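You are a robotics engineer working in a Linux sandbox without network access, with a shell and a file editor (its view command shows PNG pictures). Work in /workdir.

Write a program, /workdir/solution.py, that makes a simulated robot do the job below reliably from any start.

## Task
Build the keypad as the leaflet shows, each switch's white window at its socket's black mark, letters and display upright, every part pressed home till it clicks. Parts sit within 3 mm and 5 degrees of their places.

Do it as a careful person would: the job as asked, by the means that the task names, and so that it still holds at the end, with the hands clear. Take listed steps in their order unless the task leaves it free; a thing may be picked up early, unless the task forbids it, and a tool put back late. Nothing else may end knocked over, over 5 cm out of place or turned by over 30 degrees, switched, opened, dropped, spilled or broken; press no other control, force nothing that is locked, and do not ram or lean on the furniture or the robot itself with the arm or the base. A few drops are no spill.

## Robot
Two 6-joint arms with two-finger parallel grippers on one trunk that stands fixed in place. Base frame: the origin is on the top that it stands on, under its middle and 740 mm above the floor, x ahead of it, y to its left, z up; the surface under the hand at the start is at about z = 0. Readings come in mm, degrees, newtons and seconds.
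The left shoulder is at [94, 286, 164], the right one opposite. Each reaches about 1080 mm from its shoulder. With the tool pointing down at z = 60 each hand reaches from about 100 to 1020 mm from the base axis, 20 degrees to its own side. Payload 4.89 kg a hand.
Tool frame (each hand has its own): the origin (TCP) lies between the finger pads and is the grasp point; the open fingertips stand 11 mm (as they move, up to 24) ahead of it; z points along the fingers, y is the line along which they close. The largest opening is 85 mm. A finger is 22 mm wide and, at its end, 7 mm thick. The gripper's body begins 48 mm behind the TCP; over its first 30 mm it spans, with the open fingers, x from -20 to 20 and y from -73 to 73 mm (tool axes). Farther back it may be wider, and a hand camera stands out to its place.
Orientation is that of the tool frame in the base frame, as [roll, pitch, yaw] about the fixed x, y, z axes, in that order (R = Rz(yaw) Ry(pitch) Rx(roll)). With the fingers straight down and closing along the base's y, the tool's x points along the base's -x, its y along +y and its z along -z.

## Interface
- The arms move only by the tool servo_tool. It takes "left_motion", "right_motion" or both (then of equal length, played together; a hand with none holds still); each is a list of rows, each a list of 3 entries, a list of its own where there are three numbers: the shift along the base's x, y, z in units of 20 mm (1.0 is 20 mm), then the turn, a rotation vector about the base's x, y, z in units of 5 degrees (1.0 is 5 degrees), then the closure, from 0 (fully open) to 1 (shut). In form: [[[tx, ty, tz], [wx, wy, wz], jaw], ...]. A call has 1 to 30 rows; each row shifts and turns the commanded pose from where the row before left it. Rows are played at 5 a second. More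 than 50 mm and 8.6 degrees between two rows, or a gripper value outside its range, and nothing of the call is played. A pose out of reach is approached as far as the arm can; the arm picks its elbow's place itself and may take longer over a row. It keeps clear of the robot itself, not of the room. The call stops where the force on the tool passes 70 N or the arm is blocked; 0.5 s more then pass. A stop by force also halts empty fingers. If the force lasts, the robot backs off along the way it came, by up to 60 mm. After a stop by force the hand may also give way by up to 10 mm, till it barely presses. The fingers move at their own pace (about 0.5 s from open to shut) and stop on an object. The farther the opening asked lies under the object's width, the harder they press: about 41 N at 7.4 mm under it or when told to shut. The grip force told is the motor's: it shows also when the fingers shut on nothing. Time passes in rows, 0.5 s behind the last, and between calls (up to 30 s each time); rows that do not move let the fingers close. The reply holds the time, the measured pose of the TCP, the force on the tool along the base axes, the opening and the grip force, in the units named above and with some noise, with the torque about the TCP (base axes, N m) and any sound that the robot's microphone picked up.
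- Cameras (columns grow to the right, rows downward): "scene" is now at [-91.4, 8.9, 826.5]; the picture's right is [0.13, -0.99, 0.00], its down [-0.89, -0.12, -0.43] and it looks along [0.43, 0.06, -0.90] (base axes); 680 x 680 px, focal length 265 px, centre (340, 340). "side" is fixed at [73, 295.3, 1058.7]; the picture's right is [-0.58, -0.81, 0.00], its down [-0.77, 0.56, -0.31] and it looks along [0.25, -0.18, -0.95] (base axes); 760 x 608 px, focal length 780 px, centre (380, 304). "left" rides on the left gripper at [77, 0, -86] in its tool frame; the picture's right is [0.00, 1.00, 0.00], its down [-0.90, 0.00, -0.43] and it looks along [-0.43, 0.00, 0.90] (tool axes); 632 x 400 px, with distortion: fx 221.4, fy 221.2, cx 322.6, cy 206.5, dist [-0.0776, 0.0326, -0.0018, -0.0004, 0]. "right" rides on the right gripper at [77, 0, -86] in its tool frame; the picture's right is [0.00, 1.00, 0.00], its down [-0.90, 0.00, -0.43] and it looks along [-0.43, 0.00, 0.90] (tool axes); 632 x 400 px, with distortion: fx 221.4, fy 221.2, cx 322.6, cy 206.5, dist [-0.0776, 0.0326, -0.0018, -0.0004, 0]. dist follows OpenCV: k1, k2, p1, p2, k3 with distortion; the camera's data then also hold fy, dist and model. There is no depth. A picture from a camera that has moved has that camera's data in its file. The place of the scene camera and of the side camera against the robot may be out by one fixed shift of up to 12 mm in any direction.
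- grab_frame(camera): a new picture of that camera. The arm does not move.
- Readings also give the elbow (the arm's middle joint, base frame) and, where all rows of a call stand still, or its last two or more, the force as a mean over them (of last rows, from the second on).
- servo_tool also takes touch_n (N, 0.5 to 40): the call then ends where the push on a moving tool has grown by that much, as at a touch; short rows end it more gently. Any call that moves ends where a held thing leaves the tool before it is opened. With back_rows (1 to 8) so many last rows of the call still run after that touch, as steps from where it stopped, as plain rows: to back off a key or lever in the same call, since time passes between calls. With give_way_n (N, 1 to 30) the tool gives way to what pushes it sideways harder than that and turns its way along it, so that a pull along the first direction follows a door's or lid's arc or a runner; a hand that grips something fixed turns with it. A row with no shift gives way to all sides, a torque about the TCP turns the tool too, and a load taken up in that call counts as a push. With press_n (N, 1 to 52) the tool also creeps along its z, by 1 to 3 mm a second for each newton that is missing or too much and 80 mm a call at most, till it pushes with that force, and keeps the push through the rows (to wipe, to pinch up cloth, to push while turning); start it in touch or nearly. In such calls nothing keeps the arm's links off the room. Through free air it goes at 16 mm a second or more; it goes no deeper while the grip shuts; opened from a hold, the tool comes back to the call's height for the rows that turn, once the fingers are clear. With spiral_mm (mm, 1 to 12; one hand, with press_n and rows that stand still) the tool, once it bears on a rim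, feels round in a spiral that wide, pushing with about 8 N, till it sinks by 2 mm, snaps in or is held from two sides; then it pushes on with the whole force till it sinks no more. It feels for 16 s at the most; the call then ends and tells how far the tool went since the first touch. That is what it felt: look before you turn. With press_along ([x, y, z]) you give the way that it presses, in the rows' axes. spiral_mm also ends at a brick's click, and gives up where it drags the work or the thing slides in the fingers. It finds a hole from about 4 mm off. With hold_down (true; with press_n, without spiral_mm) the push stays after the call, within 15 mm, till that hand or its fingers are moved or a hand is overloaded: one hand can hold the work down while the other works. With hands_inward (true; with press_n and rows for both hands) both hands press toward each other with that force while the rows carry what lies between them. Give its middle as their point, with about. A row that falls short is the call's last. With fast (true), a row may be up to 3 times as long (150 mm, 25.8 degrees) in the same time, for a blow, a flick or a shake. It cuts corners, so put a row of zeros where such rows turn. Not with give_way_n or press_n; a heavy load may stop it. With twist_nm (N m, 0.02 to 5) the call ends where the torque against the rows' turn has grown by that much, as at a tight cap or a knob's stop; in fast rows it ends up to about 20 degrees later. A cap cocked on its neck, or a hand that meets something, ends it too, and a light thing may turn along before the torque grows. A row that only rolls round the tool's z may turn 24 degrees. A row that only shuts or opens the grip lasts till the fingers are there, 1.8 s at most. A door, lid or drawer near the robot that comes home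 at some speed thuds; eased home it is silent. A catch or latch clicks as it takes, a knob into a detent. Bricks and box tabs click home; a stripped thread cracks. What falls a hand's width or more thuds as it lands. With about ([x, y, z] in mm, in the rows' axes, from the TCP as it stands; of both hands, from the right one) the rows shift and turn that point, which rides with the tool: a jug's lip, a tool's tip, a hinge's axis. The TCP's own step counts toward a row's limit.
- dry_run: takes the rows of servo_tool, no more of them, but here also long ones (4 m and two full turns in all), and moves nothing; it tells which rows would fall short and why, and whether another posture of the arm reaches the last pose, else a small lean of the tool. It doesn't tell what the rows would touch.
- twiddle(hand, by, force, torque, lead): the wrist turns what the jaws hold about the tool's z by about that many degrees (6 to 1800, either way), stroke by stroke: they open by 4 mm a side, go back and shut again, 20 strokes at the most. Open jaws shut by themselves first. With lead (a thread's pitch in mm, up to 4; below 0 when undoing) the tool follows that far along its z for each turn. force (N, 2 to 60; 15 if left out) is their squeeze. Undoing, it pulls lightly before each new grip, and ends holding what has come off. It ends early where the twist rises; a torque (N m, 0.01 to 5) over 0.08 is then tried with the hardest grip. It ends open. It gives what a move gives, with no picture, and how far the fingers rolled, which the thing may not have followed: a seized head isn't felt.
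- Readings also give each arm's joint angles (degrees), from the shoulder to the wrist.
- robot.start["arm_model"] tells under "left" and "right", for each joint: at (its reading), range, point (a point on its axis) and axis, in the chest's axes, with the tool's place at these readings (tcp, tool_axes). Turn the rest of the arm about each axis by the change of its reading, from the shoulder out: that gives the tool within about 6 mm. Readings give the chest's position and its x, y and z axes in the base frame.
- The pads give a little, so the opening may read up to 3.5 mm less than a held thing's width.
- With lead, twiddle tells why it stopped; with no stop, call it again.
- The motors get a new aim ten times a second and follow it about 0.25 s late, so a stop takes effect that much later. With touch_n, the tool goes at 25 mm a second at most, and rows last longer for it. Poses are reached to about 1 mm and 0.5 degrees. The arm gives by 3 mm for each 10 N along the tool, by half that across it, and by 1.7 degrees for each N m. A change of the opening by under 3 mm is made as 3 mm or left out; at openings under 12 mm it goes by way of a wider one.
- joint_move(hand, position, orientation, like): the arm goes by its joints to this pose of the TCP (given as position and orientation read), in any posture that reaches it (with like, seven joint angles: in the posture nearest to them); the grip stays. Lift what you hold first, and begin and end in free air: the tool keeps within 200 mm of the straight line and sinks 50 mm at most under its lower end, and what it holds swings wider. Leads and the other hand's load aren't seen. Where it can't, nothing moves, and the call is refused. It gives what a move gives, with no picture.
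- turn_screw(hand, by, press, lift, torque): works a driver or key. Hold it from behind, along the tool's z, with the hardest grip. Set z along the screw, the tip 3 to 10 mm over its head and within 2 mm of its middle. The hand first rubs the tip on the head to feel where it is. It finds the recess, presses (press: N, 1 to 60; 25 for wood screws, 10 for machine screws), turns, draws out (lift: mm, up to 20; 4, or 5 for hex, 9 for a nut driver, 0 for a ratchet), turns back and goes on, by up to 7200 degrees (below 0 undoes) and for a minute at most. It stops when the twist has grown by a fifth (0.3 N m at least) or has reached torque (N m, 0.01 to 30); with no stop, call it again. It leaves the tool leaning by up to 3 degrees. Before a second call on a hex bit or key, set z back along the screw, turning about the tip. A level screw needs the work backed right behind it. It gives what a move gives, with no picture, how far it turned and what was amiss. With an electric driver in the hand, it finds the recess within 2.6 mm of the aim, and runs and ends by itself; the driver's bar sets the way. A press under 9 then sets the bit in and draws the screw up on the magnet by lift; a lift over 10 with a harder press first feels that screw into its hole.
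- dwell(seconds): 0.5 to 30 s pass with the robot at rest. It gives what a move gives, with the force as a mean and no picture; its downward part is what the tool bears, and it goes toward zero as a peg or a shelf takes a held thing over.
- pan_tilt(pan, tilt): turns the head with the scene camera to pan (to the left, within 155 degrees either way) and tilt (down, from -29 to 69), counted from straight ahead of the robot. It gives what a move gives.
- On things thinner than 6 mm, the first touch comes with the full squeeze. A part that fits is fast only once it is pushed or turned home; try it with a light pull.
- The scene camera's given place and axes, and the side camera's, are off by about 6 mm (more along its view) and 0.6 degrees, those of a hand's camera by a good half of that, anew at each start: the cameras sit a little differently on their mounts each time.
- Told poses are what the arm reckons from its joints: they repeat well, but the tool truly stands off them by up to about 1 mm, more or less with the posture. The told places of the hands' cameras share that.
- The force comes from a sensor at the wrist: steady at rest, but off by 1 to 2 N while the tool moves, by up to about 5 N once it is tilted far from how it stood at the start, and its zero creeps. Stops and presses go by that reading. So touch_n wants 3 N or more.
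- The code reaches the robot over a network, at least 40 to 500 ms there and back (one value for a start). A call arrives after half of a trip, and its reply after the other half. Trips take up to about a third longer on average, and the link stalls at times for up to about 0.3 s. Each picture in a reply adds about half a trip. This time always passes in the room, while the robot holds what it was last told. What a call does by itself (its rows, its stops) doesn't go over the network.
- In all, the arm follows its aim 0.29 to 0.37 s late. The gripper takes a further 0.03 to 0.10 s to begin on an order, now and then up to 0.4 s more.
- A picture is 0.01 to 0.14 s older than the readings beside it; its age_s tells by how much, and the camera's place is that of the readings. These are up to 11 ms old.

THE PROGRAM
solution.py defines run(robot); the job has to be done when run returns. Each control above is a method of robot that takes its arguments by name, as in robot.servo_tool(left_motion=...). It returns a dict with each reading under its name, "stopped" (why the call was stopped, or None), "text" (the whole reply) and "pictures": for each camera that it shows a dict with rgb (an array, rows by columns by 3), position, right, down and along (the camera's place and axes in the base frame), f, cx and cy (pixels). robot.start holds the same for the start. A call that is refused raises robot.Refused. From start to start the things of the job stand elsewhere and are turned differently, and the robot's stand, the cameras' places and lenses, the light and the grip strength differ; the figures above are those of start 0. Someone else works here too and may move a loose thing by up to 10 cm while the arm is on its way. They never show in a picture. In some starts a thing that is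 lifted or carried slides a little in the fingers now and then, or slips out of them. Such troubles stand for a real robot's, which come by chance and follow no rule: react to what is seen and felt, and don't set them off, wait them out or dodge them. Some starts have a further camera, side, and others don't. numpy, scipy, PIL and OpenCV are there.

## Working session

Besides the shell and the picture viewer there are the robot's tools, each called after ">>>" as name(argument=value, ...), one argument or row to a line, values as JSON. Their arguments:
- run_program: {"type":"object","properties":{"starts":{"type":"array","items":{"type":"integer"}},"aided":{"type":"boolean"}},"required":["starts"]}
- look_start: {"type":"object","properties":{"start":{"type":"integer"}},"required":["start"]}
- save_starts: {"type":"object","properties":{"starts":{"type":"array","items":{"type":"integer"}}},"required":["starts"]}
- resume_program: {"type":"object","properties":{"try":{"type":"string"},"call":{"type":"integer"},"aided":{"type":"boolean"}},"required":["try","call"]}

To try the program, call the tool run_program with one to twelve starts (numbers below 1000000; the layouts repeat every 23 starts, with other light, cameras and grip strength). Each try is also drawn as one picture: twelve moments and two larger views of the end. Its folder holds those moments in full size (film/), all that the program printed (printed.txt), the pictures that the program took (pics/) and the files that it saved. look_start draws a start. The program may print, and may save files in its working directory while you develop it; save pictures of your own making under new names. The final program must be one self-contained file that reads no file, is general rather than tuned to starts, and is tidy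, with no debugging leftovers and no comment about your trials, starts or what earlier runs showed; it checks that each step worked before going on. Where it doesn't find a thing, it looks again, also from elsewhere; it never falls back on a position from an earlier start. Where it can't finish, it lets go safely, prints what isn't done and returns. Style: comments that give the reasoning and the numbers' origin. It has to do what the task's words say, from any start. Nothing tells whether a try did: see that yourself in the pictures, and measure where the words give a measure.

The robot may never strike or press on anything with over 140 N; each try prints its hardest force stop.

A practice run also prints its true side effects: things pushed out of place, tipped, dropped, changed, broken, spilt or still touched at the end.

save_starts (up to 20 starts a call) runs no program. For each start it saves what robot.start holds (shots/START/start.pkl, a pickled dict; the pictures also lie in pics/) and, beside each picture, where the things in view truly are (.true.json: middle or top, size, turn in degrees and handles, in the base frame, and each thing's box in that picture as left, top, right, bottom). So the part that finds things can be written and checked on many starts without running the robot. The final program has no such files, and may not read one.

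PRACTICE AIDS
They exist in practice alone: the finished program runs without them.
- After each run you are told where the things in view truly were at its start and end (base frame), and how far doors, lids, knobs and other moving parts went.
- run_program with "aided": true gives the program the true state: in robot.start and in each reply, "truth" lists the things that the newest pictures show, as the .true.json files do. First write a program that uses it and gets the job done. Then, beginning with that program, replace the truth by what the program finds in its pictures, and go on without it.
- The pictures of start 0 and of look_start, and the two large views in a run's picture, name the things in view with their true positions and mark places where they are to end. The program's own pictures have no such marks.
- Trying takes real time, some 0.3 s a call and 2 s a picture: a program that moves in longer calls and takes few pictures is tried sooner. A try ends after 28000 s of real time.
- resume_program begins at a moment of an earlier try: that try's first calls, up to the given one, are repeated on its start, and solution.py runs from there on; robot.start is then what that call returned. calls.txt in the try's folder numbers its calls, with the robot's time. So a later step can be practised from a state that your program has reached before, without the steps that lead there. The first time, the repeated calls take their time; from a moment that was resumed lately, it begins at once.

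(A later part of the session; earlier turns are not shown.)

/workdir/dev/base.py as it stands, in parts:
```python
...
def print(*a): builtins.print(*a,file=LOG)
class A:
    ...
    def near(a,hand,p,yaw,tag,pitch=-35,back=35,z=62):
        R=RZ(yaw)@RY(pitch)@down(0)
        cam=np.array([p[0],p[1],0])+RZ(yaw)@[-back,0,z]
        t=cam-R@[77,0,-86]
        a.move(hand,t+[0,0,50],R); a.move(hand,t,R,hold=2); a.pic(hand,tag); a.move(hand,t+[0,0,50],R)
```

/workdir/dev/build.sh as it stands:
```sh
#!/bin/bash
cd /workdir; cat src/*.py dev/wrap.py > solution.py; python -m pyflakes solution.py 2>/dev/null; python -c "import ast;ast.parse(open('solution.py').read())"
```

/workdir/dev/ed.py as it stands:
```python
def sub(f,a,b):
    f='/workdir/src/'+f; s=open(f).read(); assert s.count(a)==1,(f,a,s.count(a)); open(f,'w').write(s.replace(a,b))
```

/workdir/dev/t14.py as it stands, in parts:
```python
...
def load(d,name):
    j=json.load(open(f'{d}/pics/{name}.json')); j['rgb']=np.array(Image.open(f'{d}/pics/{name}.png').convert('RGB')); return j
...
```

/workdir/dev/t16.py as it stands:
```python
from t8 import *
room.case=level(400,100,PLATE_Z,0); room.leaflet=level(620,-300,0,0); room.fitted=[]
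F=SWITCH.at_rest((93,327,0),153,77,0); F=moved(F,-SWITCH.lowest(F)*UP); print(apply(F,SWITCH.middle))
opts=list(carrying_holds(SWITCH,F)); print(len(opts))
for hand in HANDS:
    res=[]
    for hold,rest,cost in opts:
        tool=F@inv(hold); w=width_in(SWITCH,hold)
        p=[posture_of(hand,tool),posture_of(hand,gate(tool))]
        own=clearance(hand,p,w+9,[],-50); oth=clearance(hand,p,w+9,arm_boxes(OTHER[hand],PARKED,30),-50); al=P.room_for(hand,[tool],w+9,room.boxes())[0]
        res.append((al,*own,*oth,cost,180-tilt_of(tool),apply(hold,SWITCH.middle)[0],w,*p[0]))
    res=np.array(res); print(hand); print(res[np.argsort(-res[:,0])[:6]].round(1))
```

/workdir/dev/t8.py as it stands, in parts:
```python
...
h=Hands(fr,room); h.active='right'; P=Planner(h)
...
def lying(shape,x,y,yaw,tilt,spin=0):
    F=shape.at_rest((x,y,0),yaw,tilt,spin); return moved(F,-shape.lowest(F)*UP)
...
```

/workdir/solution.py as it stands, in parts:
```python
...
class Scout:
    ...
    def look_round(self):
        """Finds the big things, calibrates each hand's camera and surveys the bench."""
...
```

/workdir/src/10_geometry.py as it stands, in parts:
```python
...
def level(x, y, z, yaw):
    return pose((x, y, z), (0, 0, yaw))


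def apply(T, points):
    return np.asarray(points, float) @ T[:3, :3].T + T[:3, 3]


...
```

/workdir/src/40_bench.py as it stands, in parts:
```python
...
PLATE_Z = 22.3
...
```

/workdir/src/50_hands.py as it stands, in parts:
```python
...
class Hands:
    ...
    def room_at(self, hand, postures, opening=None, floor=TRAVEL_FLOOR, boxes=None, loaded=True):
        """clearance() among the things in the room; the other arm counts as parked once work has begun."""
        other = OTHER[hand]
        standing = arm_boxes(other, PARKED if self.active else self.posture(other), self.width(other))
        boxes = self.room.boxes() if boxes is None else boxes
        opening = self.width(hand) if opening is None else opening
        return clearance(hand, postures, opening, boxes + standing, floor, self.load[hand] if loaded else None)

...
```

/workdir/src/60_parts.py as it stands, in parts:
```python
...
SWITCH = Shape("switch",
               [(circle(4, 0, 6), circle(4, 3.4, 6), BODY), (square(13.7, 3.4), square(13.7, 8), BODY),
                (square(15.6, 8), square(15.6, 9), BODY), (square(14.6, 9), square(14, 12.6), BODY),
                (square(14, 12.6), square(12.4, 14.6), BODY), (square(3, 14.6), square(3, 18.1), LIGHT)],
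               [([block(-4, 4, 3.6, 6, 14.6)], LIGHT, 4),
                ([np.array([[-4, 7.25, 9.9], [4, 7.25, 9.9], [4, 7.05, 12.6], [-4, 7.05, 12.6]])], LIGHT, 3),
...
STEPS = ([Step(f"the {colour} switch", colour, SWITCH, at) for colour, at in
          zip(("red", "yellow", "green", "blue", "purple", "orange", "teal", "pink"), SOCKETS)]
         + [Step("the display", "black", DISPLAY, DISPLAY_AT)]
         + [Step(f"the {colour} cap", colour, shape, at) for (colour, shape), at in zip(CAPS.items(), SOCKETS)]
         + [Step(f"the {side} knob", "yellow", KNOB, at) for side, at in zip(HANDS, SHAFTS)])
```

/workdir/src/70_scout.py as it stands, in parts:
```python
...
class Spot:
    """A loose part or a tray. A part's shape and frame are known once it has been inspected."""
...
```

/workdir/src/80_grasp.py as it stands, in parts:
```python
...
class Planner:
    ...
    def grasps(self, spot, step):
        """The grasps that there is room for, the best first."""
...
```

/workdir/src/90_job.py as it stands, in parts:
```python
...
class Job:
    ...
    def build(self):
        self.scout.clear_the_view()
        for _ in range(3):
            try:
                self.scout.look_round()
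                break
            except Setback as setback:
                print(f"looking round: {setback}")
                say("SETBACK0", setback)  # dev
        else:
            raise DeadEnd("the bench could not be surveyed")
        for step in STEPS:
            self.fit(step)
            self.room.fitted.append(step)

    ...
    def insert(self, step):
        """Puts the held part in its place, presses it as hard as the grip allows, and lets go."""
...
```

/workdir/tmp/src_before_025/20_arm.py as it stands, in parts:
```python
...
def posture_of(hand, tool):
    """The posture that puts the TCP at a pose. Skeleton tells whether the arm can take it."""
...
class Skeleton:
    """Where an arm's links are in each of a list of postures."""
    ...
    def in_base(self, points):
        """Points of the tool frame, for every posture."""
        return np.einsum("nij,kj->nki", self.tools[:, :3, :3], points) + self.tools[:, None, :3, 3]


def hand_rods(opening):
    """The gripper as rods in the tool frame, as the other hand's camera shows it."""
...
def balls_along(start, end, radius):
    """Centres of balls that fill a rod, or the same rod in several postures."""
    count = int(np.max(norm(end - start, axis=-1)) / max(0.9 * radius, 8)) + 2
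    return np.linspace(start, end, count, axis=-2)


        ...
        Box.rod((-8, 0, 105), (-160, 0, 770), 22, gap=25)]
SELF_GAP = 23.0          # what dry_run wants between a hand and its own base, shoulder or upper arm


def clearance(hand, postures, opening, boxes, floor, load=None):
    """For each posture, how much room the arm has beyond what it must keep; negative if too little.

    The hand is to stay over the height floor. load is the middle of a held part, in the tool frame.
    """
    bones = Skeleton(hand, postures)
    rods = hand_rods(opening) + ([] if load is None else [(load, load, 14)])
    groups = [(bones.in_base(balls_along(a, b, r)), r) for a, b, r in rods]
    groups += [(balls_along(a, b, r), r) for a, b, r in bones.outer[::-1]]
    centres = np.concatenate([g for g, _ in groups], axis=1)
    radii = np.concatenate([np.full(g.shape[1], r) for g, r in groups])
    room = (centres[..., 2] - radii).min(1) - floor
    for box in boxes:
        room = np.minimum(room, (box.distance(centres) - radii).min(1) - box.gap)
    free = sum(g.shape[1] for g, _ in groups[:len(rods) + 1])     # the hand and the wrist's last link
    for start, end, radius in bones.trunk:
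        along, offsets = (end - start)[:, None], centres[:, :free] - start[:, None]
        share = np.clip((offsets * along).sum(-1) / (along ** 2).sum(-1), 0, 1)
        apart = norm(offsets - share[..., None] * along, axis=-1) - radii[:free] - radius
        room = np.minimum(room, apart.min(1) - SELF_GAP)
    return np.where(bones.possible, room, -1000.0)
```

```bash
cd /workdir/dev; cat > t18.py <<'EOF'
from lib import *
import re,kin
P=pickle.load(open('/workdir/runs/027_start0/near.pkl','rb'))
def parts(hand,post,opening=27):
    bones=Skeleton(hand,post); rods=hand_rods(opening)
    groups=[(bones.in_base(balls_along(a,b,r)),r) for a,b,r in rods]+[(balls_along(a,b,r),r) for a,b,r in bones.outer[::-1][:1]]
    out=np.zeros((len(post),len(groups),4))
    for j,(s,e,rad) in enumerate(bones.trunk):
        for i,(c,r) in enumerate(groups):
            al,off=(e-s)[:,None],c-s[:,None]; sh=np.clip((off*al).sum(-1)/(al**2).sum(-1),0,1)
            out[:,i,j]=(norm(off-sh[...,None]*al,axis=-1)-r-rad).min(1)
    # groups: body,palm,cam,plug,knuckle,finger back,tips,wrist
    return np.stack([out[:,0],out[:,1],out[:,2],out[:,3],out[:,[4,9]].min(1),out[:,[5,10]].min(1),out[:,[6,7,8,11,12,13]].min(1),out[:,14]],1)
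OK,BAD=[],[]
for p in P:
    if p['hand']!='left': continue
    m=re.search(r'\(row (\d+):',p['text']); k=int(m[1])-1-p['first'] if m else len(p['radii'])
    if k<2 or not m: continue
    d=parts('left',np.array([posture_of('left',t) for t in p['tools'][k-1:k+1]])); 
    if p['radii'][k-1]-p['radii'][k]<4: OK.append(d[0]); BAD.append(d[1])
OK,BAD=np.array(OK),np.array(BAD); print(len(OK))
print('least distance seen in an accepted pose (rows: body palm cam plug knuckle back tips wrist; cols: foot column shoulder upper)'); print(OK.min(0).round())
print('10th pct'); print(np.percentile(OK,10,axis=0).round())
from scipy.optimize import minimize
def room(D,g): return (D-g).reshape(len(D),-1).min(1)
def res(g): return (room(OK,g)+room(BAD,g))/2
for name,f,x0 in (('per trunk rod',lambda x:x[None,:],[10,18,23,23.]),('foot+rest, tips apart',lambda x:np.array([[x[0],x[1],x[1],x[1]]]*5+[[x[0],x[2],x[2],x[2]]]*2+[[x[0],x[1],x[1],x[1]]]),[10,23,15.])):
    r=minimize(lambda x:np.abs(res(f(x))).mean(),x0,method='Nelder-Mead'); print(name,r.x,np.percentile(res(f(r.x)),[0,5,25,50,75,95,100]).round(1))
for g in ([23,23,23,23],[10,23,23,23],[10,20,23,23],[8,20,20,20]): print(g,np.percentile(res(np.array(g)[None]),[0,5,25,50,75,95,100]).round(1))
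EOF
python t18.py
```

```text
331
least distance seen in an accepted pose (rows: body palm cam plug knuckle back tips wrist; cols: foot column shoulder upper)
[[ 85.  67.  33.  41.]
 [ 54.  51.  37.  45.]
 [ 70.  20.  -4.  27.]
 [ 62.  34.   9.  28.]
 [ 21.  31.  33.  37.]
 [ 11.  21.  77.  85.]
 [  2.  13.  72.  83.]
 [178.  82.  37.  22.]]
10th pct
[[ 93.  76.  48.  56.]
 [ 62.  61.  51.  61.]
 [ 72.  21.  10.  36.]
 [ 71.  46.  29.  52.]
 [ 29.  38.  44.  49.]
 [ 18.  28.  82.  93.]
 [  7.  18.  80.  91.]
 [185.  86.  42.  26.]]
per trunk rod [12.42 18.95 -6.31 25.3 ] [-11.9  -8.2  -2.5   0.    1.9   4.8   7.9]
foot+rest, tips apart [12.64 12.73 17.04] [-18.5 -11.3  -4.9   0.    2.8  10.   12.8]
[23, 23, 23, 23] [-28.7 -21.6 -15.3 -10.3  -7.5  -0.3   2.6]
[10, 23, 23, 23] [-28.7 -18.6  -7.7  -1.3   1.5   4.6   9.5]
[10, 20, 23, 23] [-28.7 -18.6  -7.   -0.5   3.1   6.1  10.2]
[8, 20, 20, 20] [-25.7 -15.6  -4.7   1.7   4.5   7.6  12.5]
```

```bash
cd /workdir/dev; python - <<'EOF'
from ed import sub
sub('20_arm.py','''SELF_GAP = 23.0          # what dry_run wants between a hand and its own base, shoulder or upper arm
''','''SELF_GAPS = (13, 22, 23, 23)    # what dry_run wants between a hand and its own foot, base, shoulder and upper arm
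''')
sub('20_arm.py','''    for start, end, radius in bones.trunk:
''','''    for (start, end, radius), gap in zip(bones.trunk, SELF_GAPS):
''')
sub('20_arm.py','apart.min(1) - SELF_GAP)','apart.min(1) - gap)')
EOF
cat > t12.py <<'EOF'
"""grasps available for a part near the right arm's base"""
from t8 import *
room.case=level(400,100,PLATE_Z,0); room.leaflet=level(520,300,0,0); room.fitted=[]
P.resting_poses=lambda *a:[1]
rng=np.random.default_rng(0)
for k,tilt in ((0,0),(0,SWITCH.tilts[-2]),(9,0),(9,180),(17,0),(8,0)):
  st=STEPS[k]; print(st.name,tilt)
  for rr in (86,92,98,105):
    out=[]
    for ang in (-60,0,35,70,110):
        F=lying(st.shape,0,0,rng.uniform(0,360),tilt); F[:2,3]+=np.array([60+rr*np.cos(np.radians(ang)),-420+rr*np.sin(np.radians(ang))])-apply(F,st.shape.middle)[:2]
        sp=Spot(st.colour,apply(F,st.shape.middle),st.shape); sp.frame=F
        gs=list(itertools.islice(P.grasps(sp,st),12))
        own=[h.room_at(g.hand,[posture_of(g.hand,F@inv(g.hold))],g.width+9,-50,[],False)[0] for g in gs]
        out.append(f"{sum(g.hand=='right' for g in gs):2d}r{sum(g.hand=='left' for g in gs):2d}l {max(own,default=0):4.0f}")
    print(' ',rr,' | '.join(out))
EOF
time python t12.py; python t16.py | head -6
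```

```text
Still running in the background as job /tmp/bash_jobs.1000/a2390312555a (pid 10791).
```

```bash
cd /workdir/dev; cat /tmp/bash_jobs.1000/a2390312555a/stdout; grep -n "pic" ../runs/026_start170/log.txt | sed -n '38,46p' | tr '\n' ';'; grep -n "== the yellow" ../runs/026_start170/log.txt | head -2; python t11.py 026_start170 42 205 334 2>&1 | tail -12 | cut -c1-260
```

```text
68:  pic 37 left call 166;69:  pic 38 left call 169;73:  pic 39 left call 174;74:  pic 40 left call 178;78:  pic 41 left call 183;79:  pic 42 left call 186;83:  pic 43 left call 191;84:  pic 44 left call 195;88:  pic 45 left call 200;67:== the yellow switch t 276.4
72:== the yellow switch t 301.8
22 ['yellow [205. 336.  16.] 17', 'tray [212. 328.   7.] 102']
24 ['yellow* [205. 336.  16.] 17', 'tray [212. 328.   7.] 102']
25 ['yellow [205. 336.  16.] 17', 'tray [212. 328.   7.] 102']
37 ['yellow* [207. 331.  18.] 17', 'tray [212. 328.   7.] 102']
38 ['yellow* [209. 331.  18.] 17', 'tray [212. 328.   7.] 102']
40 ['yellow* [208. 330.  18.] 17', 'tray [212. 328.   7.] 102']
42 ['yellow* [209. 330.  18.] 17', 'tray [212. 328.   7.] 102']
Traceback (most recent call last):
  File "/workdir/dev/t11.py", line 20, in <module>
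    print([ (t['name'],t['centre'],t.get('yaw')) for t in r.d['views'][upto]['truth'] if norm(np.array(t['centre'][:2])-[x,y])<110])
                                                          ~~~~~~~~~~~~~~~~~~^^^^^^^^^
TypeError: 'NoneType' object is not iterable
```

```bash
cat /tmp/bash_jobs.1000/a2390312555a/stdout /tmp/bash_jobs.1000/a2390312555a/stderr
```

```text
the red switch 0
  86  0r 0l    0 |  0r 0l    0 |  0r 0l    0 |  0r 0l    0 |  0r 0l    0
  92  2r 0l    4 |  4r 0l    2 |  4r 0l    4 |  4r 0l    3 |  2r 0l    4
  98 12r 0l    8 | 12r 0l    9 | 12r 0l    9 | 12r 0l    6 | 12r 0l    6
  105 12r 0l    8 | 12r 0l    6 | 12r 0l   11 | 12r 0l    7 | 12r 0l    6
the red switch 101
  86  0r 0l    0 |  0r 0l    0 |  0r 0l    0 |  0r 0l    0 |  0r 0l    0
  92  1r 0l    1 |  3r 0l    1 |  1r 0l    1 |  1r 0l    1 |  1r 0l    1
  98 12r 0l    3 | 12r 0l    4 | 12r 0l    4 | 12r 0l    5 | 12r 0l    5
  105 12r 0l   12 | 12r 0l   13 | 12r 0l   10 | 12r 0l   14 | 12r 0l    9
the blue cap 0
  86  0r 0l    0 |  0r 0l    0 |  0r 0l    0 |  0r 0l    0 |  0r 0l    0
  92  0r 0l    0 |  0r 0l    0 |  0r 0l    0 |  0r 0l    0 |  0r 0l    0
  98 11r 0l    7 | 10r 0l    6 | 10r 0l    6 | 10r 0l    7 | 10r 0l    6
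  105 12r 0l    7 | 12r 0l   10 | 12r 0l   10 | 12r 0l   10 | 12r 0l   14
the blue cap 180
  86  0r 0l    0 |  0r 0l    0 |  0r 0l    0 |  0r 0l    0 |  0r 0l    0
  92  2r 0l    2 |  0r 0l    0 |  0r 0l    0 |  2r 0l    2 |  0r 0l    0
  98 12r 0l    7 | 10r 0l    7 | 10r 0l    7 | 12r 0l    6 | 11r 0l    6
  105 12r 0l    6 | 12r 0l    7 | 12r 0l    9 | 12r 0l   14 | 12r 0l    5
the left knob 0
  86  0r 0l    0 |  0r 0l    0 |  0r 0l    0 |  0r 0l    0 |  0r 0l    0
  92  0r 0l    0 |  1r 0l    2 |  1r 0l    2 |  1r 0l    2 |  1r 0l    1
  98 12r 0l    7 | 12r 0l    7 | 12r 0l    8 | 12r 0l    8 | 12r 0l    7
  105 12r 0l   10 | 12r 0l    8 | 12r 0l   10 | 12r 0l    8 | 12r 0l    8
the display 0
  86  0r 0l    0 |  0r 0l    0 |  0r 0l    0 |  0r 0l    0 |  0r 0l    0
  92  2r 0l    5 |  0r 0l    0 |  3r 0l    6 |  2r 0l    4 |  2r 0l    3
  98 12r 0l    9 | 10r 0l    7 | 12r 0l   11 | 12r 0l    9 | 11r 0l    8
  105 12r 0l   12 | 12r 0l   11 | 12r 0l   11 | 12r 0l   11 | 12r 0l   15
[ 93.   327.     7.96]
1608
left
[[  3.3   3.3   4.3   3.3   4.3 689.   50.    8.   19.   44.7 265.2  29.4  46.6 110.6 161.6]
 [  3.3   3.3   4.3   3.3   4.3 689.   50.   -8.   19.   44.7 265.2  29.4  46.6 110.6 -18.4]
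 [  3.2   3.8   4.8   3.8   4.8 644.4  39.    4.   19.   40.8 226.1  28.9  34.7 109.  154.8]

real	11m2.663s
user	7m7.541s
sys	0m25.043s
```

```bash
cd /workdir/dev; cat sumlog.py; mv ../runs/026_start178 ../runs/x026_start178; python sumlog.py 026 2>&1 | cut -c1-220 | head -90
```

```text
"""python sumlog.py RUNPREFIX [-v] : what was unusual in each try"""
import re,sys,glob,numpy as np
np.set_printoptions(precision=1,suppress=True)
def vec(l,k=0): return np.array(re.findall(r'\[([^\]]*)\]',l)[k].split(),float)
for d in sorted(glob.glob(f'/workdir/runs/{sys.argv[1]}*'),key=lambda d:(d.split('_')[0],int(d.split('start')[-1]))):
    try: L=open(d+'/log.txt').read().split('\n')
    except OSError: print(d,'no log'); continue
    steps=[['start',[],0,0]]; after=[]; dry=0
    for l in L:
        s=l.strip(); cur=steps[-1]
        if s.startswith('=='): steps.append([s[7:].split(' t ')[0],[],0,0])
        elif s.startswith('tried'): cur[2]+=1
        elif s.startswith('pic'): cur[3]+=1
        elif s.startswith('dry run'): dry+=1
        elif s.startswith('grasp') and 'None' not in s: cur[1].append('stage>'+s.split('rest')[1].strip())
        elif s.startswith('seen') and float(s.split('tilt')[1].split()[0])>10: cur[1].append('T'+s.split('tilt')[1].split()[0].split('.')[0])
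        elif s.startswith('after'):
            if float(s.split()[-1])<.4 or ('white' in cur[0] and float(s.split()[-1])<.8): cur[1].append(s[:50])
        elif s.startswith('width') and 'switch' in cur[0] and not 14.2<float(s.split()[1])<14.7 and not any('stage' in e for e in cur[1]): cur[1].append(s[:10])
        elif s.startswith('RESULT2'): cur[1].append('tips'+s[7:9])
        elif s.startswith('stop:'): cur[1].append(re.sub(r'stopped in row \d+ |the force on the tool passed its |\(the readings.*|; the commanded.*','',s)[:70])
        elif s.startswith('SETBACK'): cur[1].append('SB'+s[7:60])
        elif s.startswith(('STOPPED','CRASH','gone','no route','find case','AT HOME','not at home')) and not (len(steps)==1 and s.startswith('find case')): cur[1].append(s[:70])
        elif s.startswith('!') and 'snap' not in s and 'left the tool' not in s: cur[1].append(s[:70])
    print('##',d.split('/')[-1],L[-2][:40],'dry',dry,'tries',''.join(str(min(s[2],9)) for s in steps[1:]),'pics',sum(s[3] for s in steps))
    plain=[n for n,ev,t,p in steps if ev==['stage>0.0']]; tips=[n for n,ev,t,p in steps if ev==['tips T']]
    print('    staged',len(plain),'tips',len(tips))
    for n,ev,t,p in steps:
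        if (ev and ev not in(['stage>0.0'],['tips T'])) or t>4: print('   ',n,f'({p}p,{t}t)',' | '.join(ev)[:300 if '-v' not in sys.argv else 3000])
## 026_start162 real 2315.36 cpu 193.85 dry 2 tries 101000111410000111211111122 pics 173
    staged 1 tips 1
    start (39p,0t) SB0 the left camera had too few views of the case
    green switch (3p,0t) stop: (left hand): the held thing left the tool | SB the left arm did not get there (stopped in row 15 (l
    green switch (7p,0t) T101 | stage>32.0
    green switch (4p,0t) T33 | stage>0.0
    purple switch (5p,1t) gone white [ 93.3 332.9   9. ]
    orange switch (5p,4t) gone black [300.1 235.2   9. ]
    pink switch (4p,0t) T148 | stage>148.48
    pink switch (4p,0t) T146 | stage>101.0
    pink switch (6p,0t) T95 | T98 | T97 | stage>32.0
    pink switch (4p,0t) T30 | stage>0.0
    left knob (7p,2t) T103 | T104
## 026_start163 real 2005.31 cpu 157.84 dry 9 tries 11011021000111111200112111 pics 159
    staged 2 tips 1
    green switch (4p,0t) T31 | stage>0.0
    teal switch (3p,0t) stop: (right hand): the held thing left the tool | SB the right arm did not get there (stopped in row 13 (
    teal switch (8p,0t) not at home 0.0 | T100 | stage>77.0
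    teal switch (4p,0t) T73 | stage>0.0
    white cap (5p,1t) after 0.78
    green cap (4p,0t) stage>0.0 | gone white [ 298.1 -240.2    9. ]
    purple cap (7p,1t) gone purple [ 188.4 -251.1    9. ] | stop: (right hand): the held thing left the tool
## 026_start165 real 1655.08 cpu 201.78 dry 4 tries 2010110110000000000000000 pics 137
    staged 1 tips 0
    green switch (4p,0t) stage>0.0 | gone teal [184.3 365.2   9. ]
    purple switch (5p,0t) gone white [121.5 317.3   9. ] | stage>0.0
    teal switch (5p,0t) T77 | SB the fingers have no room round it
    teal switch (4p,0t) T77 | SB the fingers have no room round it
    teal switch (4p,0t) T76 | SB the fingers have no room round it
    teal switch (4p,0t) T78 | SB the fingers have no room round it
    teal switch (4p,0t) T76 | SB the fingers have no room round it
    teal switch (4p,0t) T77 | SB the fingers have no room round it
    teal switch (4p,0t) T77 | SB the fingers have no room round it
    teal switch (4p,0t) T77 | SB the fingers have no room round it
    teal switch (4p,0t) T78 | SB the fingers have no room round it
    teal switch (4p,0t) T78 | SB the fingers have no room round it
    teal switch (4p,0t) T77 | SB the fingers have no room round it
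    teal switch (4p,0t) T77 | SB the fingers have no room round it
    teal switch (4p,0t) T77 | SB the fingers have no room round it
    teal switch (4p,0t) T76 | SB the fingers have no room round it
    teal switch (4p,0t) T77 | SB the fingers have no room round it
    teal switch (4p,0t) T77 | SB the fingers have no room round it | STOPPED the teal switch could not be fitted
## 026_start170 real 824.53 cpu 209.76 dry 0 tries 010000000000000000 pics 69
    staged 0 tips 0
    red switch (3p,0t) SB it is no longer where it was
    yellow switch (2p,0t) SB the fingers have no room round it
    yellow switch (2p,0t) SB the fingers have no room round it
    yellow switch (2p,0t) SB the fingers have no room round it
    yellow switch (2p,0t) SB the fingers have no room round it
    yellow switch (2p,0t) SB the fingers have no room round it
    yellow switch (2p,0t) SB the fingers have no room round it
    yellow switch (2p,0t) SB the fingers have no room round it
    yellow switch (2p,0t) SB the fingers have no room round it
    yellow switch (2p,0t) SB the fingers have no room round it
    yellow switch (2p,0t) SB the fingers have no room round it
    yellow switch (2p,0t) SB the fingers have no room round it
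    yellow switch (2p,0t) SB the fingers have no room round it
    yellow switch (2p,0t) SB the fingers have no room round it
    yellow switch (2p,0t) SB the fingers have no room round it
    yellow switch (2p,0t) SB the fingers have no room round it
    yellow switch (2p,0t) SB the fingers have no room round it | STOPPED the yellow switch could not be fitted
## 026_start171 real 2306.92 cpu 174.51 dry 2 tries 000011002110121221011111222 pics 163
    staged 2 tips 1
    red switch (9p,0t) gone red [311.4 124.1   9. ] | T99 | stage>32.0
    red switch (3p,0t) T30 | stop: (left hand): the held thing left the tool | SB the left arm did not get there (stopped in row 5 (le
    red switch (5p,0t) gone white [323.6 -84.1   9. ] | T98 | stage>32.0
    red switch (4p,0t) T31 | stage>0.0
    green switch (4p,0t) T33 | stage>33.36
    green switch (4p,0t) T33 | stage>0.0
    green switch (5p,2t) gone white [194.6 297.3   9. ]
## 026_start172 real 1721.56 cpu 118.18 dry 7 tries 11111111121101111121 pics 131
    staged 0 tips 1
    white cap (5p,1t) after 0.77
    yellow cap (4p,0t) stage>0.0 | stop: None ["right hand out of reach, approached as far as the arm can | stop: None ["right hand out of reach, approached as far as the arm can
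    green cap (5p,1t) stop: (right hand): the held thing left the tool
    left knob (7p,2t) T80 | T92
## 026_start173 real 2303.89 cpu 179.52 dry 4 tries 1011011101121021101112021 pics 153
    staged 3 tips 2
    start (29p,0t) no route left [ 87. 688. 157.  35.  86.   6.] [ 98. 224. 186.  15.  90 | no route left [ 87. 688. 157.  35.  86.   6.] [ 87. 197. 186.  15.  88 | no route left [ 87. 688. 157.  35.  86.   6.] [108. 242
    blue switch (4p,0t) stage>0.0 | gone white [131.8 138.9   9. ]
    blue switch (6p,1t) T82
    teal switch (3p,0t) gone pink [278.6 238.2  17.5] | stop: (left hand): the held thing left the tool | SB the left arm did not get there (stopped in row 8 (le
    teal switch (6p,1t) T31
    white cap (5p,2t) after 0.78
    pink cap (7p,1t) find case 0.57
    left knob (4p,0t) stop: None ["right hand out of reach, approached as far as the arm can | stage>0.0
## 026_start175 real 1990.95 cpu 151.49 dry 0 tries 020001110221111111111121 pics 146
    staged 1 tips 0
    red switch (4p,0t) T30 | stage>0.0
    yellow switch (3p,0t) SB it is no longer where it was
```

```bash
cd /workdir; cat src/60_parts.py; sed -n 1,140p src/65_find.py
```

```text
# --------------------------------------------------------------- what the parts look like
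# A part's frame lies under the middle of its foot; y points to a switch's window and to the top of
# any lettering, so a part in its place has the case's axes. Sizes come from close-up pictures.

BODY, LIGHT, DARK, CYAN = range(4)          # paints

# Outlines of the bold sans-serif capitals, 141 units high; a bar sets a hole apart.
LETTERS = {
    "A": "113,0 101,36 47,36 35,0 5,0 56,141 91,141 142,0|74,119 54,58 94,58",
    "D": "139,72 131,33 107,9 71,0 14,0 14,141 65,141 97,137 120,123 134,101"
         "|110,72 107,92 98,106 83,115 64,118 43,118 43,23 68,23 85,26 98,36 107,52",
    "F": "43,118 43,74 115,74 115,52 43,52 43,0 14,0 14,141 118,141 118,118",
    "H": "104.6,0 104.6,60.4 43.2,60.4 43.2,0 13.7,0 13.7,140.9 43.2,140.9 43.2,84.8 104.6,84.8 104.6,140.9 "
         "134.1,140.9 134.1,0",
    "J": "52,-2 33,0 19,8 9,20 3,38 32,42 39,26 53,21 66,27 70,44 70,118 42,118 42,141 100,141 100,45 97,25 87,10 72,1",
    "K": "111,0 61,65 43,51 43,0 14,0 14,141 43,141 43,77 107,141 141,141 81,81 146,0",
    "L": "14,0 14,141 43,141 43,23 119,23 119,0",
    "S": "129,41 125,22 113,9 94,1 68,-2 44,0 26,8 13,20 6,37 34,41 39,32 46,25 69,20 92,25 100,39 96,49 86,55 "
         "62,62 40,68 28,73 20,80 14,90 12,104 16,120 27,133 44,140 69,143 92,141 108,135 119,124 125,108 96,104 "
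         "87,118 68,122 48,118 41,105 44,96 52,90 75,84 104,76 118,68 126,56"}

EVEN_LETTERS = ("H", "S")       # these look almost the same turned half round


def block(x0, x1, y0, y1, z):
    return np.array([[x0, y0, z], [x1, y0, z], [x1, y1, z], [x0, y1, z]], float)


def square(width, z):
    return block(-width / 2, width / 2, -width / 2, width / 2, z)


def circle(diameter, z, count=16):
    angles = np.linspace(0, 2 * np.pi, count, endpoint=False)
    return np.c_[diameter / 2 * np.cos(angles), diameter / 2 * np.sin(angles), np.full(count, z)]


def lettering(letter, z):
    """A letter 7.5 mm high, centred on the cap."""
    loops = [np.array([spot.split(",") for spot in loop.split()], float) for loop in LETTERS[letter].split("|")]
    middle = (loops[0].min(0) + loops[0].max(0)) / 2
    return [np.c_[(loop - middle) * 7.5 / 141, np.full(len(loop), z)] for loop in loops]


class Shape:
    """A part as a stack of convex solids with flat faces, and the tilts at which it can lie still."""

    def __init__(self, kind, solids, marks, tilts, round_=False, letter=None):
        """solids: (lower outline, upper outline, paint). marks: (outlines, paint, the solid that bears it)."""
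        self.kind, self.tilts, self.round, self.letter = kind, tilts, round_, letter
        faces = []
        for number, (low, high, paint) in enumerate(solids):
            sides = [np.array([low[k - 1], low[k], high[k], high[k - 1]]) for k in range(len(low))]
            faces += [([face], paint, number) for face in sides + [low[::-1], high]]
        faces += marks
        self.paints, self.solid = (np.array([face[k] for face in faces]) for k in (1, 2))
        self.levels = np.array([[low[0, 2], high[0, 2]] for low, high, _ in solids])
        self.corners = np.concatenate([loop for face in faces for loop in face[0]])
        ends = iter(np.cumsum([0] + [len(loop) for face in faces for loop in face[0]]))
        self.loops = [[slice(start := next(ends), start + len(loop)) for loop in face[0]] for face in faces]
        self.anchors = np.array([face[0][0][0] for face in faces])
        areas = np.array([np.cross(face[0][0], np.roll(face[0][0], -1, 0)).sum(0) for face in faces])
        self.normals = areas * np.where(np.arange(len(faces)) < len(faces) - len(marks), 1,
                                        np.sign((areas * self.anchors).sum(1)))[:, None]
        self.middle = np.array([0, 0, self.corners[:, 2].max() / 2])
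        self.half = np.abs(self.corners - self.middle).max(0)

    def faces_seen(self, eye):
        """The faces turned to an eye (part frame), the farthest solid's first."""
        front = np.flatnonzero(((eye - self.anchors) * self.normals).sum(1) > 0)
        away = np.maximum(self.levels[:, 0] - eye[2], eye[2] - self.levels[:, 1])
        return front[np.argsort(-away[self.solid[front]], kind="stable")]

    def lowest(self, frame):
        return apply(frame, self.corners)[:, 2].min()

    def at_rest(self, middle, yaw, tilt, spin):
        return level(*middle, yaw) @ pose(turn=(0, tilt, 0)) @ level(0, 0, 0, spin) @ pose(-self.middle)


# A switch stands on its thin pin, and falls over easily onto one of its flanks.
SWITCH = Shape("switch",
               [(circle(4, 0, 6), circle(4, 3.4, 6), BODY), (square(13.7, 3.4), square(13.7, 8), BODY),
                (square(15.6, 8), square(15.6, 9), BODY), (square(14.6, 9), square(14, 12.6), BODY),
                (square(14, 12.6), square(12.4, 14.6), BODY), (square(3, 14.6), square(3, 18.1), LIGHT)],
               [([block(-4, 4, 3.6, 6, 14.6)], LIGHT, 4),
                ([np.array([[-4, 7.25, 9.9], [4, 7.25, 9.9], [4, 7.05, 12.6], [-4, 7.05, 12.6]])], LIGHT, 3),
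                ([block(-2.1, 2.1, -0.65, 0.65, 18.2)], LIGHT, 5), ([block(-0.65, 0.65, -2.1, 2.1, 18.2)], LIGHT, 5)],
               (0, 32, 77, 101, 144))
DISPLAY = Shape("display", [(block(-20, 20, -10, 10, 0), block(-20, 20, -10, 10, 12), BODY)],
                [([block(-16.2, 16.2, -7, -4.5, 12)], CYAN, 0), ([block(-15.3, 15.3, -1.3, 4.9, 12)], LIGHT, 0)],
                (0, 90, 180))
KNOB = Shape("knob", [(circle(21.8, 0), circle(21.8, 15), BODY), (circle(21.8, 15), circle(19.8, 16), BODY)],
             [([circle(6.5, 0)[::-1] - [0, 0, 0.01]], DARK, 0)], (0, 90, 180), round_=True)


def cap(letter, paint):
    return Shape("cap", [(square(18, 0), square(16.4, 8), BODY), (square(16.4, 8), square(13.4, 12), BODY)],
                 [(lettering(letter, 12.1), paint, 1), ([square(5, -0.01)], DARK, 0)], (0, 100, 180), letter=letter)


CAPS = {"blue": cap("A", LIGHT), "white": cap("S", DARK), "pink": cap("D", LIGHT), "yellow": cap("F", DARK),
        "green": cap("H", LIGHT), "red": cap("J", LIGHT), "orange": cap("K", DARK), "purple": cap("L", LIGHT)}
HUES = {"red": 3, "orange": 22, "yellow": 42, "green": 122, "teal": 178, "blue": 222, "purple": 268, "pink": 335}
CYAN_HUE = 200


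def shapes_of(colour):
    """The kit's shapes in a colour. The knobs' gold is too near yellow and orange to tell by hue."""
    shapes = [SWITCH] * (colour in HUES) + [KNOB] * (colour in ("yellow", "orange")) + [DISPLAY] * (colour == "black")
    return shapes + ([CAPS[colour]] if colour in CAPS else [])


# How each kind goes in, as felt with the wrist. home: its foot's height over the plate when it has
# clicked. rest: how far over home it stands in its place unpressed. rim: the same if it misses.
# grip: how far up the part the fingertips stay, clear of the plate and the frame. aside: their
# shift toward the case's +x, which keeps the 22 mm wide fingers off the neighbour fitted before.
Seat = namedtuple("Seat", "home rest rim grip aside")
# The pads end 2 mm short of the fingertips. With those under 8 mm up a switch, they meet the plate
# before it is home; over 10 mm up, the pads are on its chamfer and squeeze it out.
SEATS = {"switch": Seat(-8.0, 1.2, 4.8, 8.7, 1.5), "cap": Seat(6.3, 1.2, 3.7, 1.8, 2.8),
         "display": Seat(0.0, 1.0, 2.7, 5.0, 0.0), "knob": Seat(2.7, 1.2, 10.3, 5.0, 0.0)}

# The leaflet's steps in their order; keys are counted from the left, the display being on top.
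Step = namedtuple("Step", "name colour shape at")
STEPS = ([Step(f"the {colour} switch", colour, SWITCH, at) for colour, at in
          zip(("red", "yellow", "green", "blue", "purple", "orange", "teal", "pink"), SOCKETS)]
         + [Step("the display", "black", DISPLAY, DISPLAY_AT)]
         + [Step(f"the {colour} cap", colour, shape, at) for (colour, shape), at in zip(CAPS.items(), SOCKETS)]
         + [Step(f"the {side} knob", "yellow", KNOB, at) for side, at in zip(HANDS, SHAFTS)])


# ------------------------------------------------------------------- finding the parts

WOOD_TINT = np.array([0.165, -0.23])        # of the bench, against the white plate
TRAY_HALF = np.array([78.5, 22.5, 7.0])


class Blob:
    """A patch of a picture that stands out from the wood."""

    def __init__(self, view, room, colour, pixels, is_cut):
        self.colour, self.is_cut = colour, is_cut
        self.hull = hull_of(pixels)
        self.place = view.on_plane(middle_of(self.hull), 9)[0]      # a part's middle is some 9 mm up
        if room.case_box().hides(view.eye, self.place[None])[0]:
            self.place = view.on_plane(middle_of(self.hull), PLATE_Z + 9)[0]
        elif any(tray.hides(view.eye, self.place[None])[0] for tray in room.trays()):
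            self.place = view.on_plane(middle_of(self.hull), 2 * TRAY_HALF[2] + 4)[0]
        elif room.case_box().hides(view.eye, self.place[None] - 8 * UP)[0]:
            self.is_cut = True
        self.range = norm(self.place - view.eye)
        # Its size across the line of sight, in mm; half a pixel all round belongs to it too.
        rays = view.rays(np.concatenate([self.hull + step for step in itertools.product((-0.5, 0.5), repeat=2)]))
        outline = Box.rod(view.eye, self.place, 0).local(view.eye + rays * self.range)[:, :2].astype(np.float32)
        self.narrow, self.long = sorted(cv2.minAreaRect(outline)[1])
        self.fill = len(pixels) / (cv2.contourArea(self.hull) + cv2.arcLength(self.hull, True) / 2 + 1)
        self.frame = None       # a tray's pose


def middle_of(outline):
    moments = cv2.moments(hull_of(outline))
    return np.array([moments["m10"], moments["m01"]]) / moments["m00"] if moments["m00"] else outline.mean(0)


def hue_of(rgb, white):
    balanced = np.float32(rgb / np.exp([white[0], 0, white[1]]))
    return cv2.cvtColor(balanced.reshape(-1, 1, 3), cv2.COLOR_RGB2HSV)[:, 0, 0].reshape(balanced.shape[:-1])


def colour_masks(view, white):
    """Which pixels are coloured, grey and dark, and their hues. white is the camera's tint of the white plate."""
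    smooth = cv2.GaussianBlur(view.rgb.astype(np.float32), (0, 0), 0.6)
    # Glare greys the wood and shadows darken it, so grey and dark are judged against the 100 mm around.
    small = cv2.resize(view.rgb, None, fx=0.25, fy=0.25, interpolation=cv2.INTER_AREA)
    span = 2 * int(np.clip(50 * view.focal[0] / view.eye[2] / 4, 2, 20)) + 1
    around = cv2.resize(cv2.medianBlur(small, span), view.rgb.shape[1::-1])
    tints = tint(smooth) - white
    woodiness, usual = (t @ WOOD_TINT / (WOOD_TINT @ WOOD_TINT) for t in (tints, tint(around) - white))
    is_coloured = norm(tints - np.clip(woodiness, 0, 1.6)[..., None] * WOOD_TINT, axis=-1) > 0.24
    is_grey = ~is_coloured & (woodiness < 0.48 * np.clip(usual, 0.6, 1.1))
    is_dark = ~is_coloured & (smooth[..., 0] < 0.42 * around[..., 0])
    return is_coloured, is_grey, is_dark, hue_of(smooth, white)


def hull_of(pixels):
    return cv2.convexHull(np.float32(pixels))[:, 0]


def silhouette(view, points):
    """The pixels that a convex thing with these corners covers."""
    outline = np.round(hull_of(view.project(points))).astype(np.int32)
    return cv2.fillConvexPoly(np.zeros(view.rgb.shape[:2], np.uint8), outline, 1) > 0


def shows_colour(view, white, step, frame):
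    """Whether a picture has the colour of a step's part where that part would be.

    A coloured part fills 0.4 of its outline or more, what would show in its stead under 0.2. The
    white cap (0.75) has to outdo the plate round the yellow switch (0.5). The display is known by its cyan bar.
    """
    is_coloured, _, is_dark, hues = colour_masks(view, white)
    corners = apply(frame, block(-17, 17, -9, -2.5, 12) if step.shape is DISPLAY else step.shape.corners)
    inside = silhouette(view, corners[corners[:, 2] > PLATE_Z - 1])
    if step.colour == "white":
        fits, least = ~is_coloured & ~is_dark, 0.62
    else:
        fits, least = is_coloured & (np.abs(wrapped(hues - HUES.get(step.colour, CYAN_HUE))) < 18), 0.28
    shows_colour.share = fits[inside].mean() if inside.any() else 0  # dev
    return fits[inside].sum() > least * inside.sum()


def without_fitted(view, room, is_coloured, hues):
    """The coloured pixels less those of the keypad itself, so that a part dropped on it still shows."""
    own_hues = {**HUES, "black": CYAN_HUE, "white": HUES["yellow"]}     # the yellow switch shows under the white cap
    covers = [(room.fitted_box(step), own_hues[step.colour]) for step in room.fitted]
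    covers.append((room.fittings()[0], HUES["green"]))                  # the board in the display's frame
    loose, covered = is_coloured.copy(), np.zeros_like(is_coloured)
    for box, hue in covers:
        corners = apply(box.frame, (box.half + 2.5) * list(itertools.product((-1, 1), repeat=3)))
        if view.sees(corners, border=-20).any():
            cover = silhouette(view, corners)
            loose &= ~cover | (np.abs(wrapped(hues - hue)) > 32)
            covered |= cover
    # Where two colours meet, a fringe of a third is left.
    return loose & (~covered | (cv2.morphologyEx(loose.astype(np.uint8), cv2.MORPH_OPEN, np.ones((5, 5))) > 0))


def find_blobs(view, white, room):
    """The blobs on the bench and on the case that have the size of a part or of a foam tray."""
    rows, columns = view.rgb.shape[:2]
    ground = view.on_plane(grid(np.arange(1, columns + 2, 3.0), np.arange(1, rows + 2, 3.0), 0)[..., :2], 2)
    near = room.shows(view, ground, border=-3)
    beside_case = near.copy()
    for box in (room.case_box(), *room.fittings()):
        beside_case[beside_case] = ~Box(box.frame, box.half + 2).hides(view.eye, ground[beside_case])
    on_tray = np.zeros_like(near)
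    for tray in room.trays():
        on_tray |= Box(tray.frame @ pose(TRAY_HALF[2] * UP), (*TRAY_HALF[:2] - 6, 0.1)).hides(view.eye, ground)
    near, beside_case, on_tray = (np.kron(m.reshape(-1, (columns + 3) // 3), np.ones((3, 3), bool))[:rows, :columns]
                                  for m in (near, beside_case, on_tray))
    is_coloured, is_grey, is_dark, hues = colour_masks(view, white)
    # Orange that blurs into white looks like wood, but there is no wood on a tray.
    is_coloured |= on_tray & ~is_grey & ~is_dark & (cv2.dilate(is_coloured.astype(np.uint8), np.ones((7, 7))) > 0)
    is_bluish = is_coloured & (np.abs(hues - 220) < 55)
    blobs = []
    # The black display comes with its grey and bluish glints and its cyan bar.
    for colour, mask, usable, least, most in (("black", is_grey | is_dark | is_bluish, beside_case, 26, 58),
                                              (None, without_fitted(view, room, is_coloured, hues), near, 11, 40),
                                              ("white", is_grey & ~is_dark, beside_case, 13, 36)):
        rim = cv2.erode(usable.astype(np.uint8), np.ones((3, 3)), borderValue=0) == 0
        _, labels, stats, _ = cv2.connectedComponentsWithStats((mask & usable).astype(np.uint8))
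        for number in sorted(np.flatnonzero(stats[1:, 4] >= 14) + 1, key=lambda k: -stats[k, 4]):
            x, y, width, height, _ = stats[number]
            pixels = np.argwhere(labels[y:y + height, x:x + width] == number)[:, ::-1] + [x, y]
            inside = pixels[:, 1], pixels[:, 0]
            blob = Blob(view, room, colour, pixels, rim[inside].any())
            if colour is None:
                hue = hue_of(view.rgb[inside].mean(0), white)
                blob.colour = min(HUES, key=lambda name: abs(wrapped(hue - HUES[name])))
            if colour == "black" and (is_dark[inside].mean() < 0.15 or is_bluish[inside].mean() > 0.45):
                continue
            if least < blob.long < most and blob.narrow > 9 and blob.fill > 0.4:
                # A glint on a part, or the fringe where it meets the wood, is no part of its own.
                if all(norm(blob.place - other.place) > max(14, other.long / 2) for other in blobs if other.frame is None):
                    blobs.append(blob)
            elif colour == "white" and not blob.is_cut:
                middle, sides, yaw = cv2.minAreaRect(view.on_plane(blob.hull, 12)[:, :2].astype(np.float32))
                if np.all(np.abs(sorted(sides, reverse=True) - 2 * TRAY_HALF[:2] - 4) < 13):
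                    blob.colour, blob.place = "tray", np.r_[middle, TRAY_HALF[2]]
```

```bash
cd /workdir; sed -i 's/        for _ in range(3):\n            try:\n                self.scout.look_round()//' src/90_job.py; python - <<'EOF'
import sys; sys.path.insert(0,'/workdir/dev')
from ed import sub
sub('90_job.py','''        for _ in range(3):
            try:
                self.scout.look_round()''','''        for _ in range(4):
            try:
                self.scout.look_round()''')
EOF
dev/build.sh; grep -n "time_allowed" solution.py; rm -rf runs/x026_start178/pics/[0-9][0-9][0-9][0-9]*
```

```text
570:        self.time_allowed = 4500.0              # seconds; the job takes about 2000
593:        if self.reply["time_s"] > self.time_allowed:
594:            self.time_allowed += 200        # enough to let go and withdraw
```

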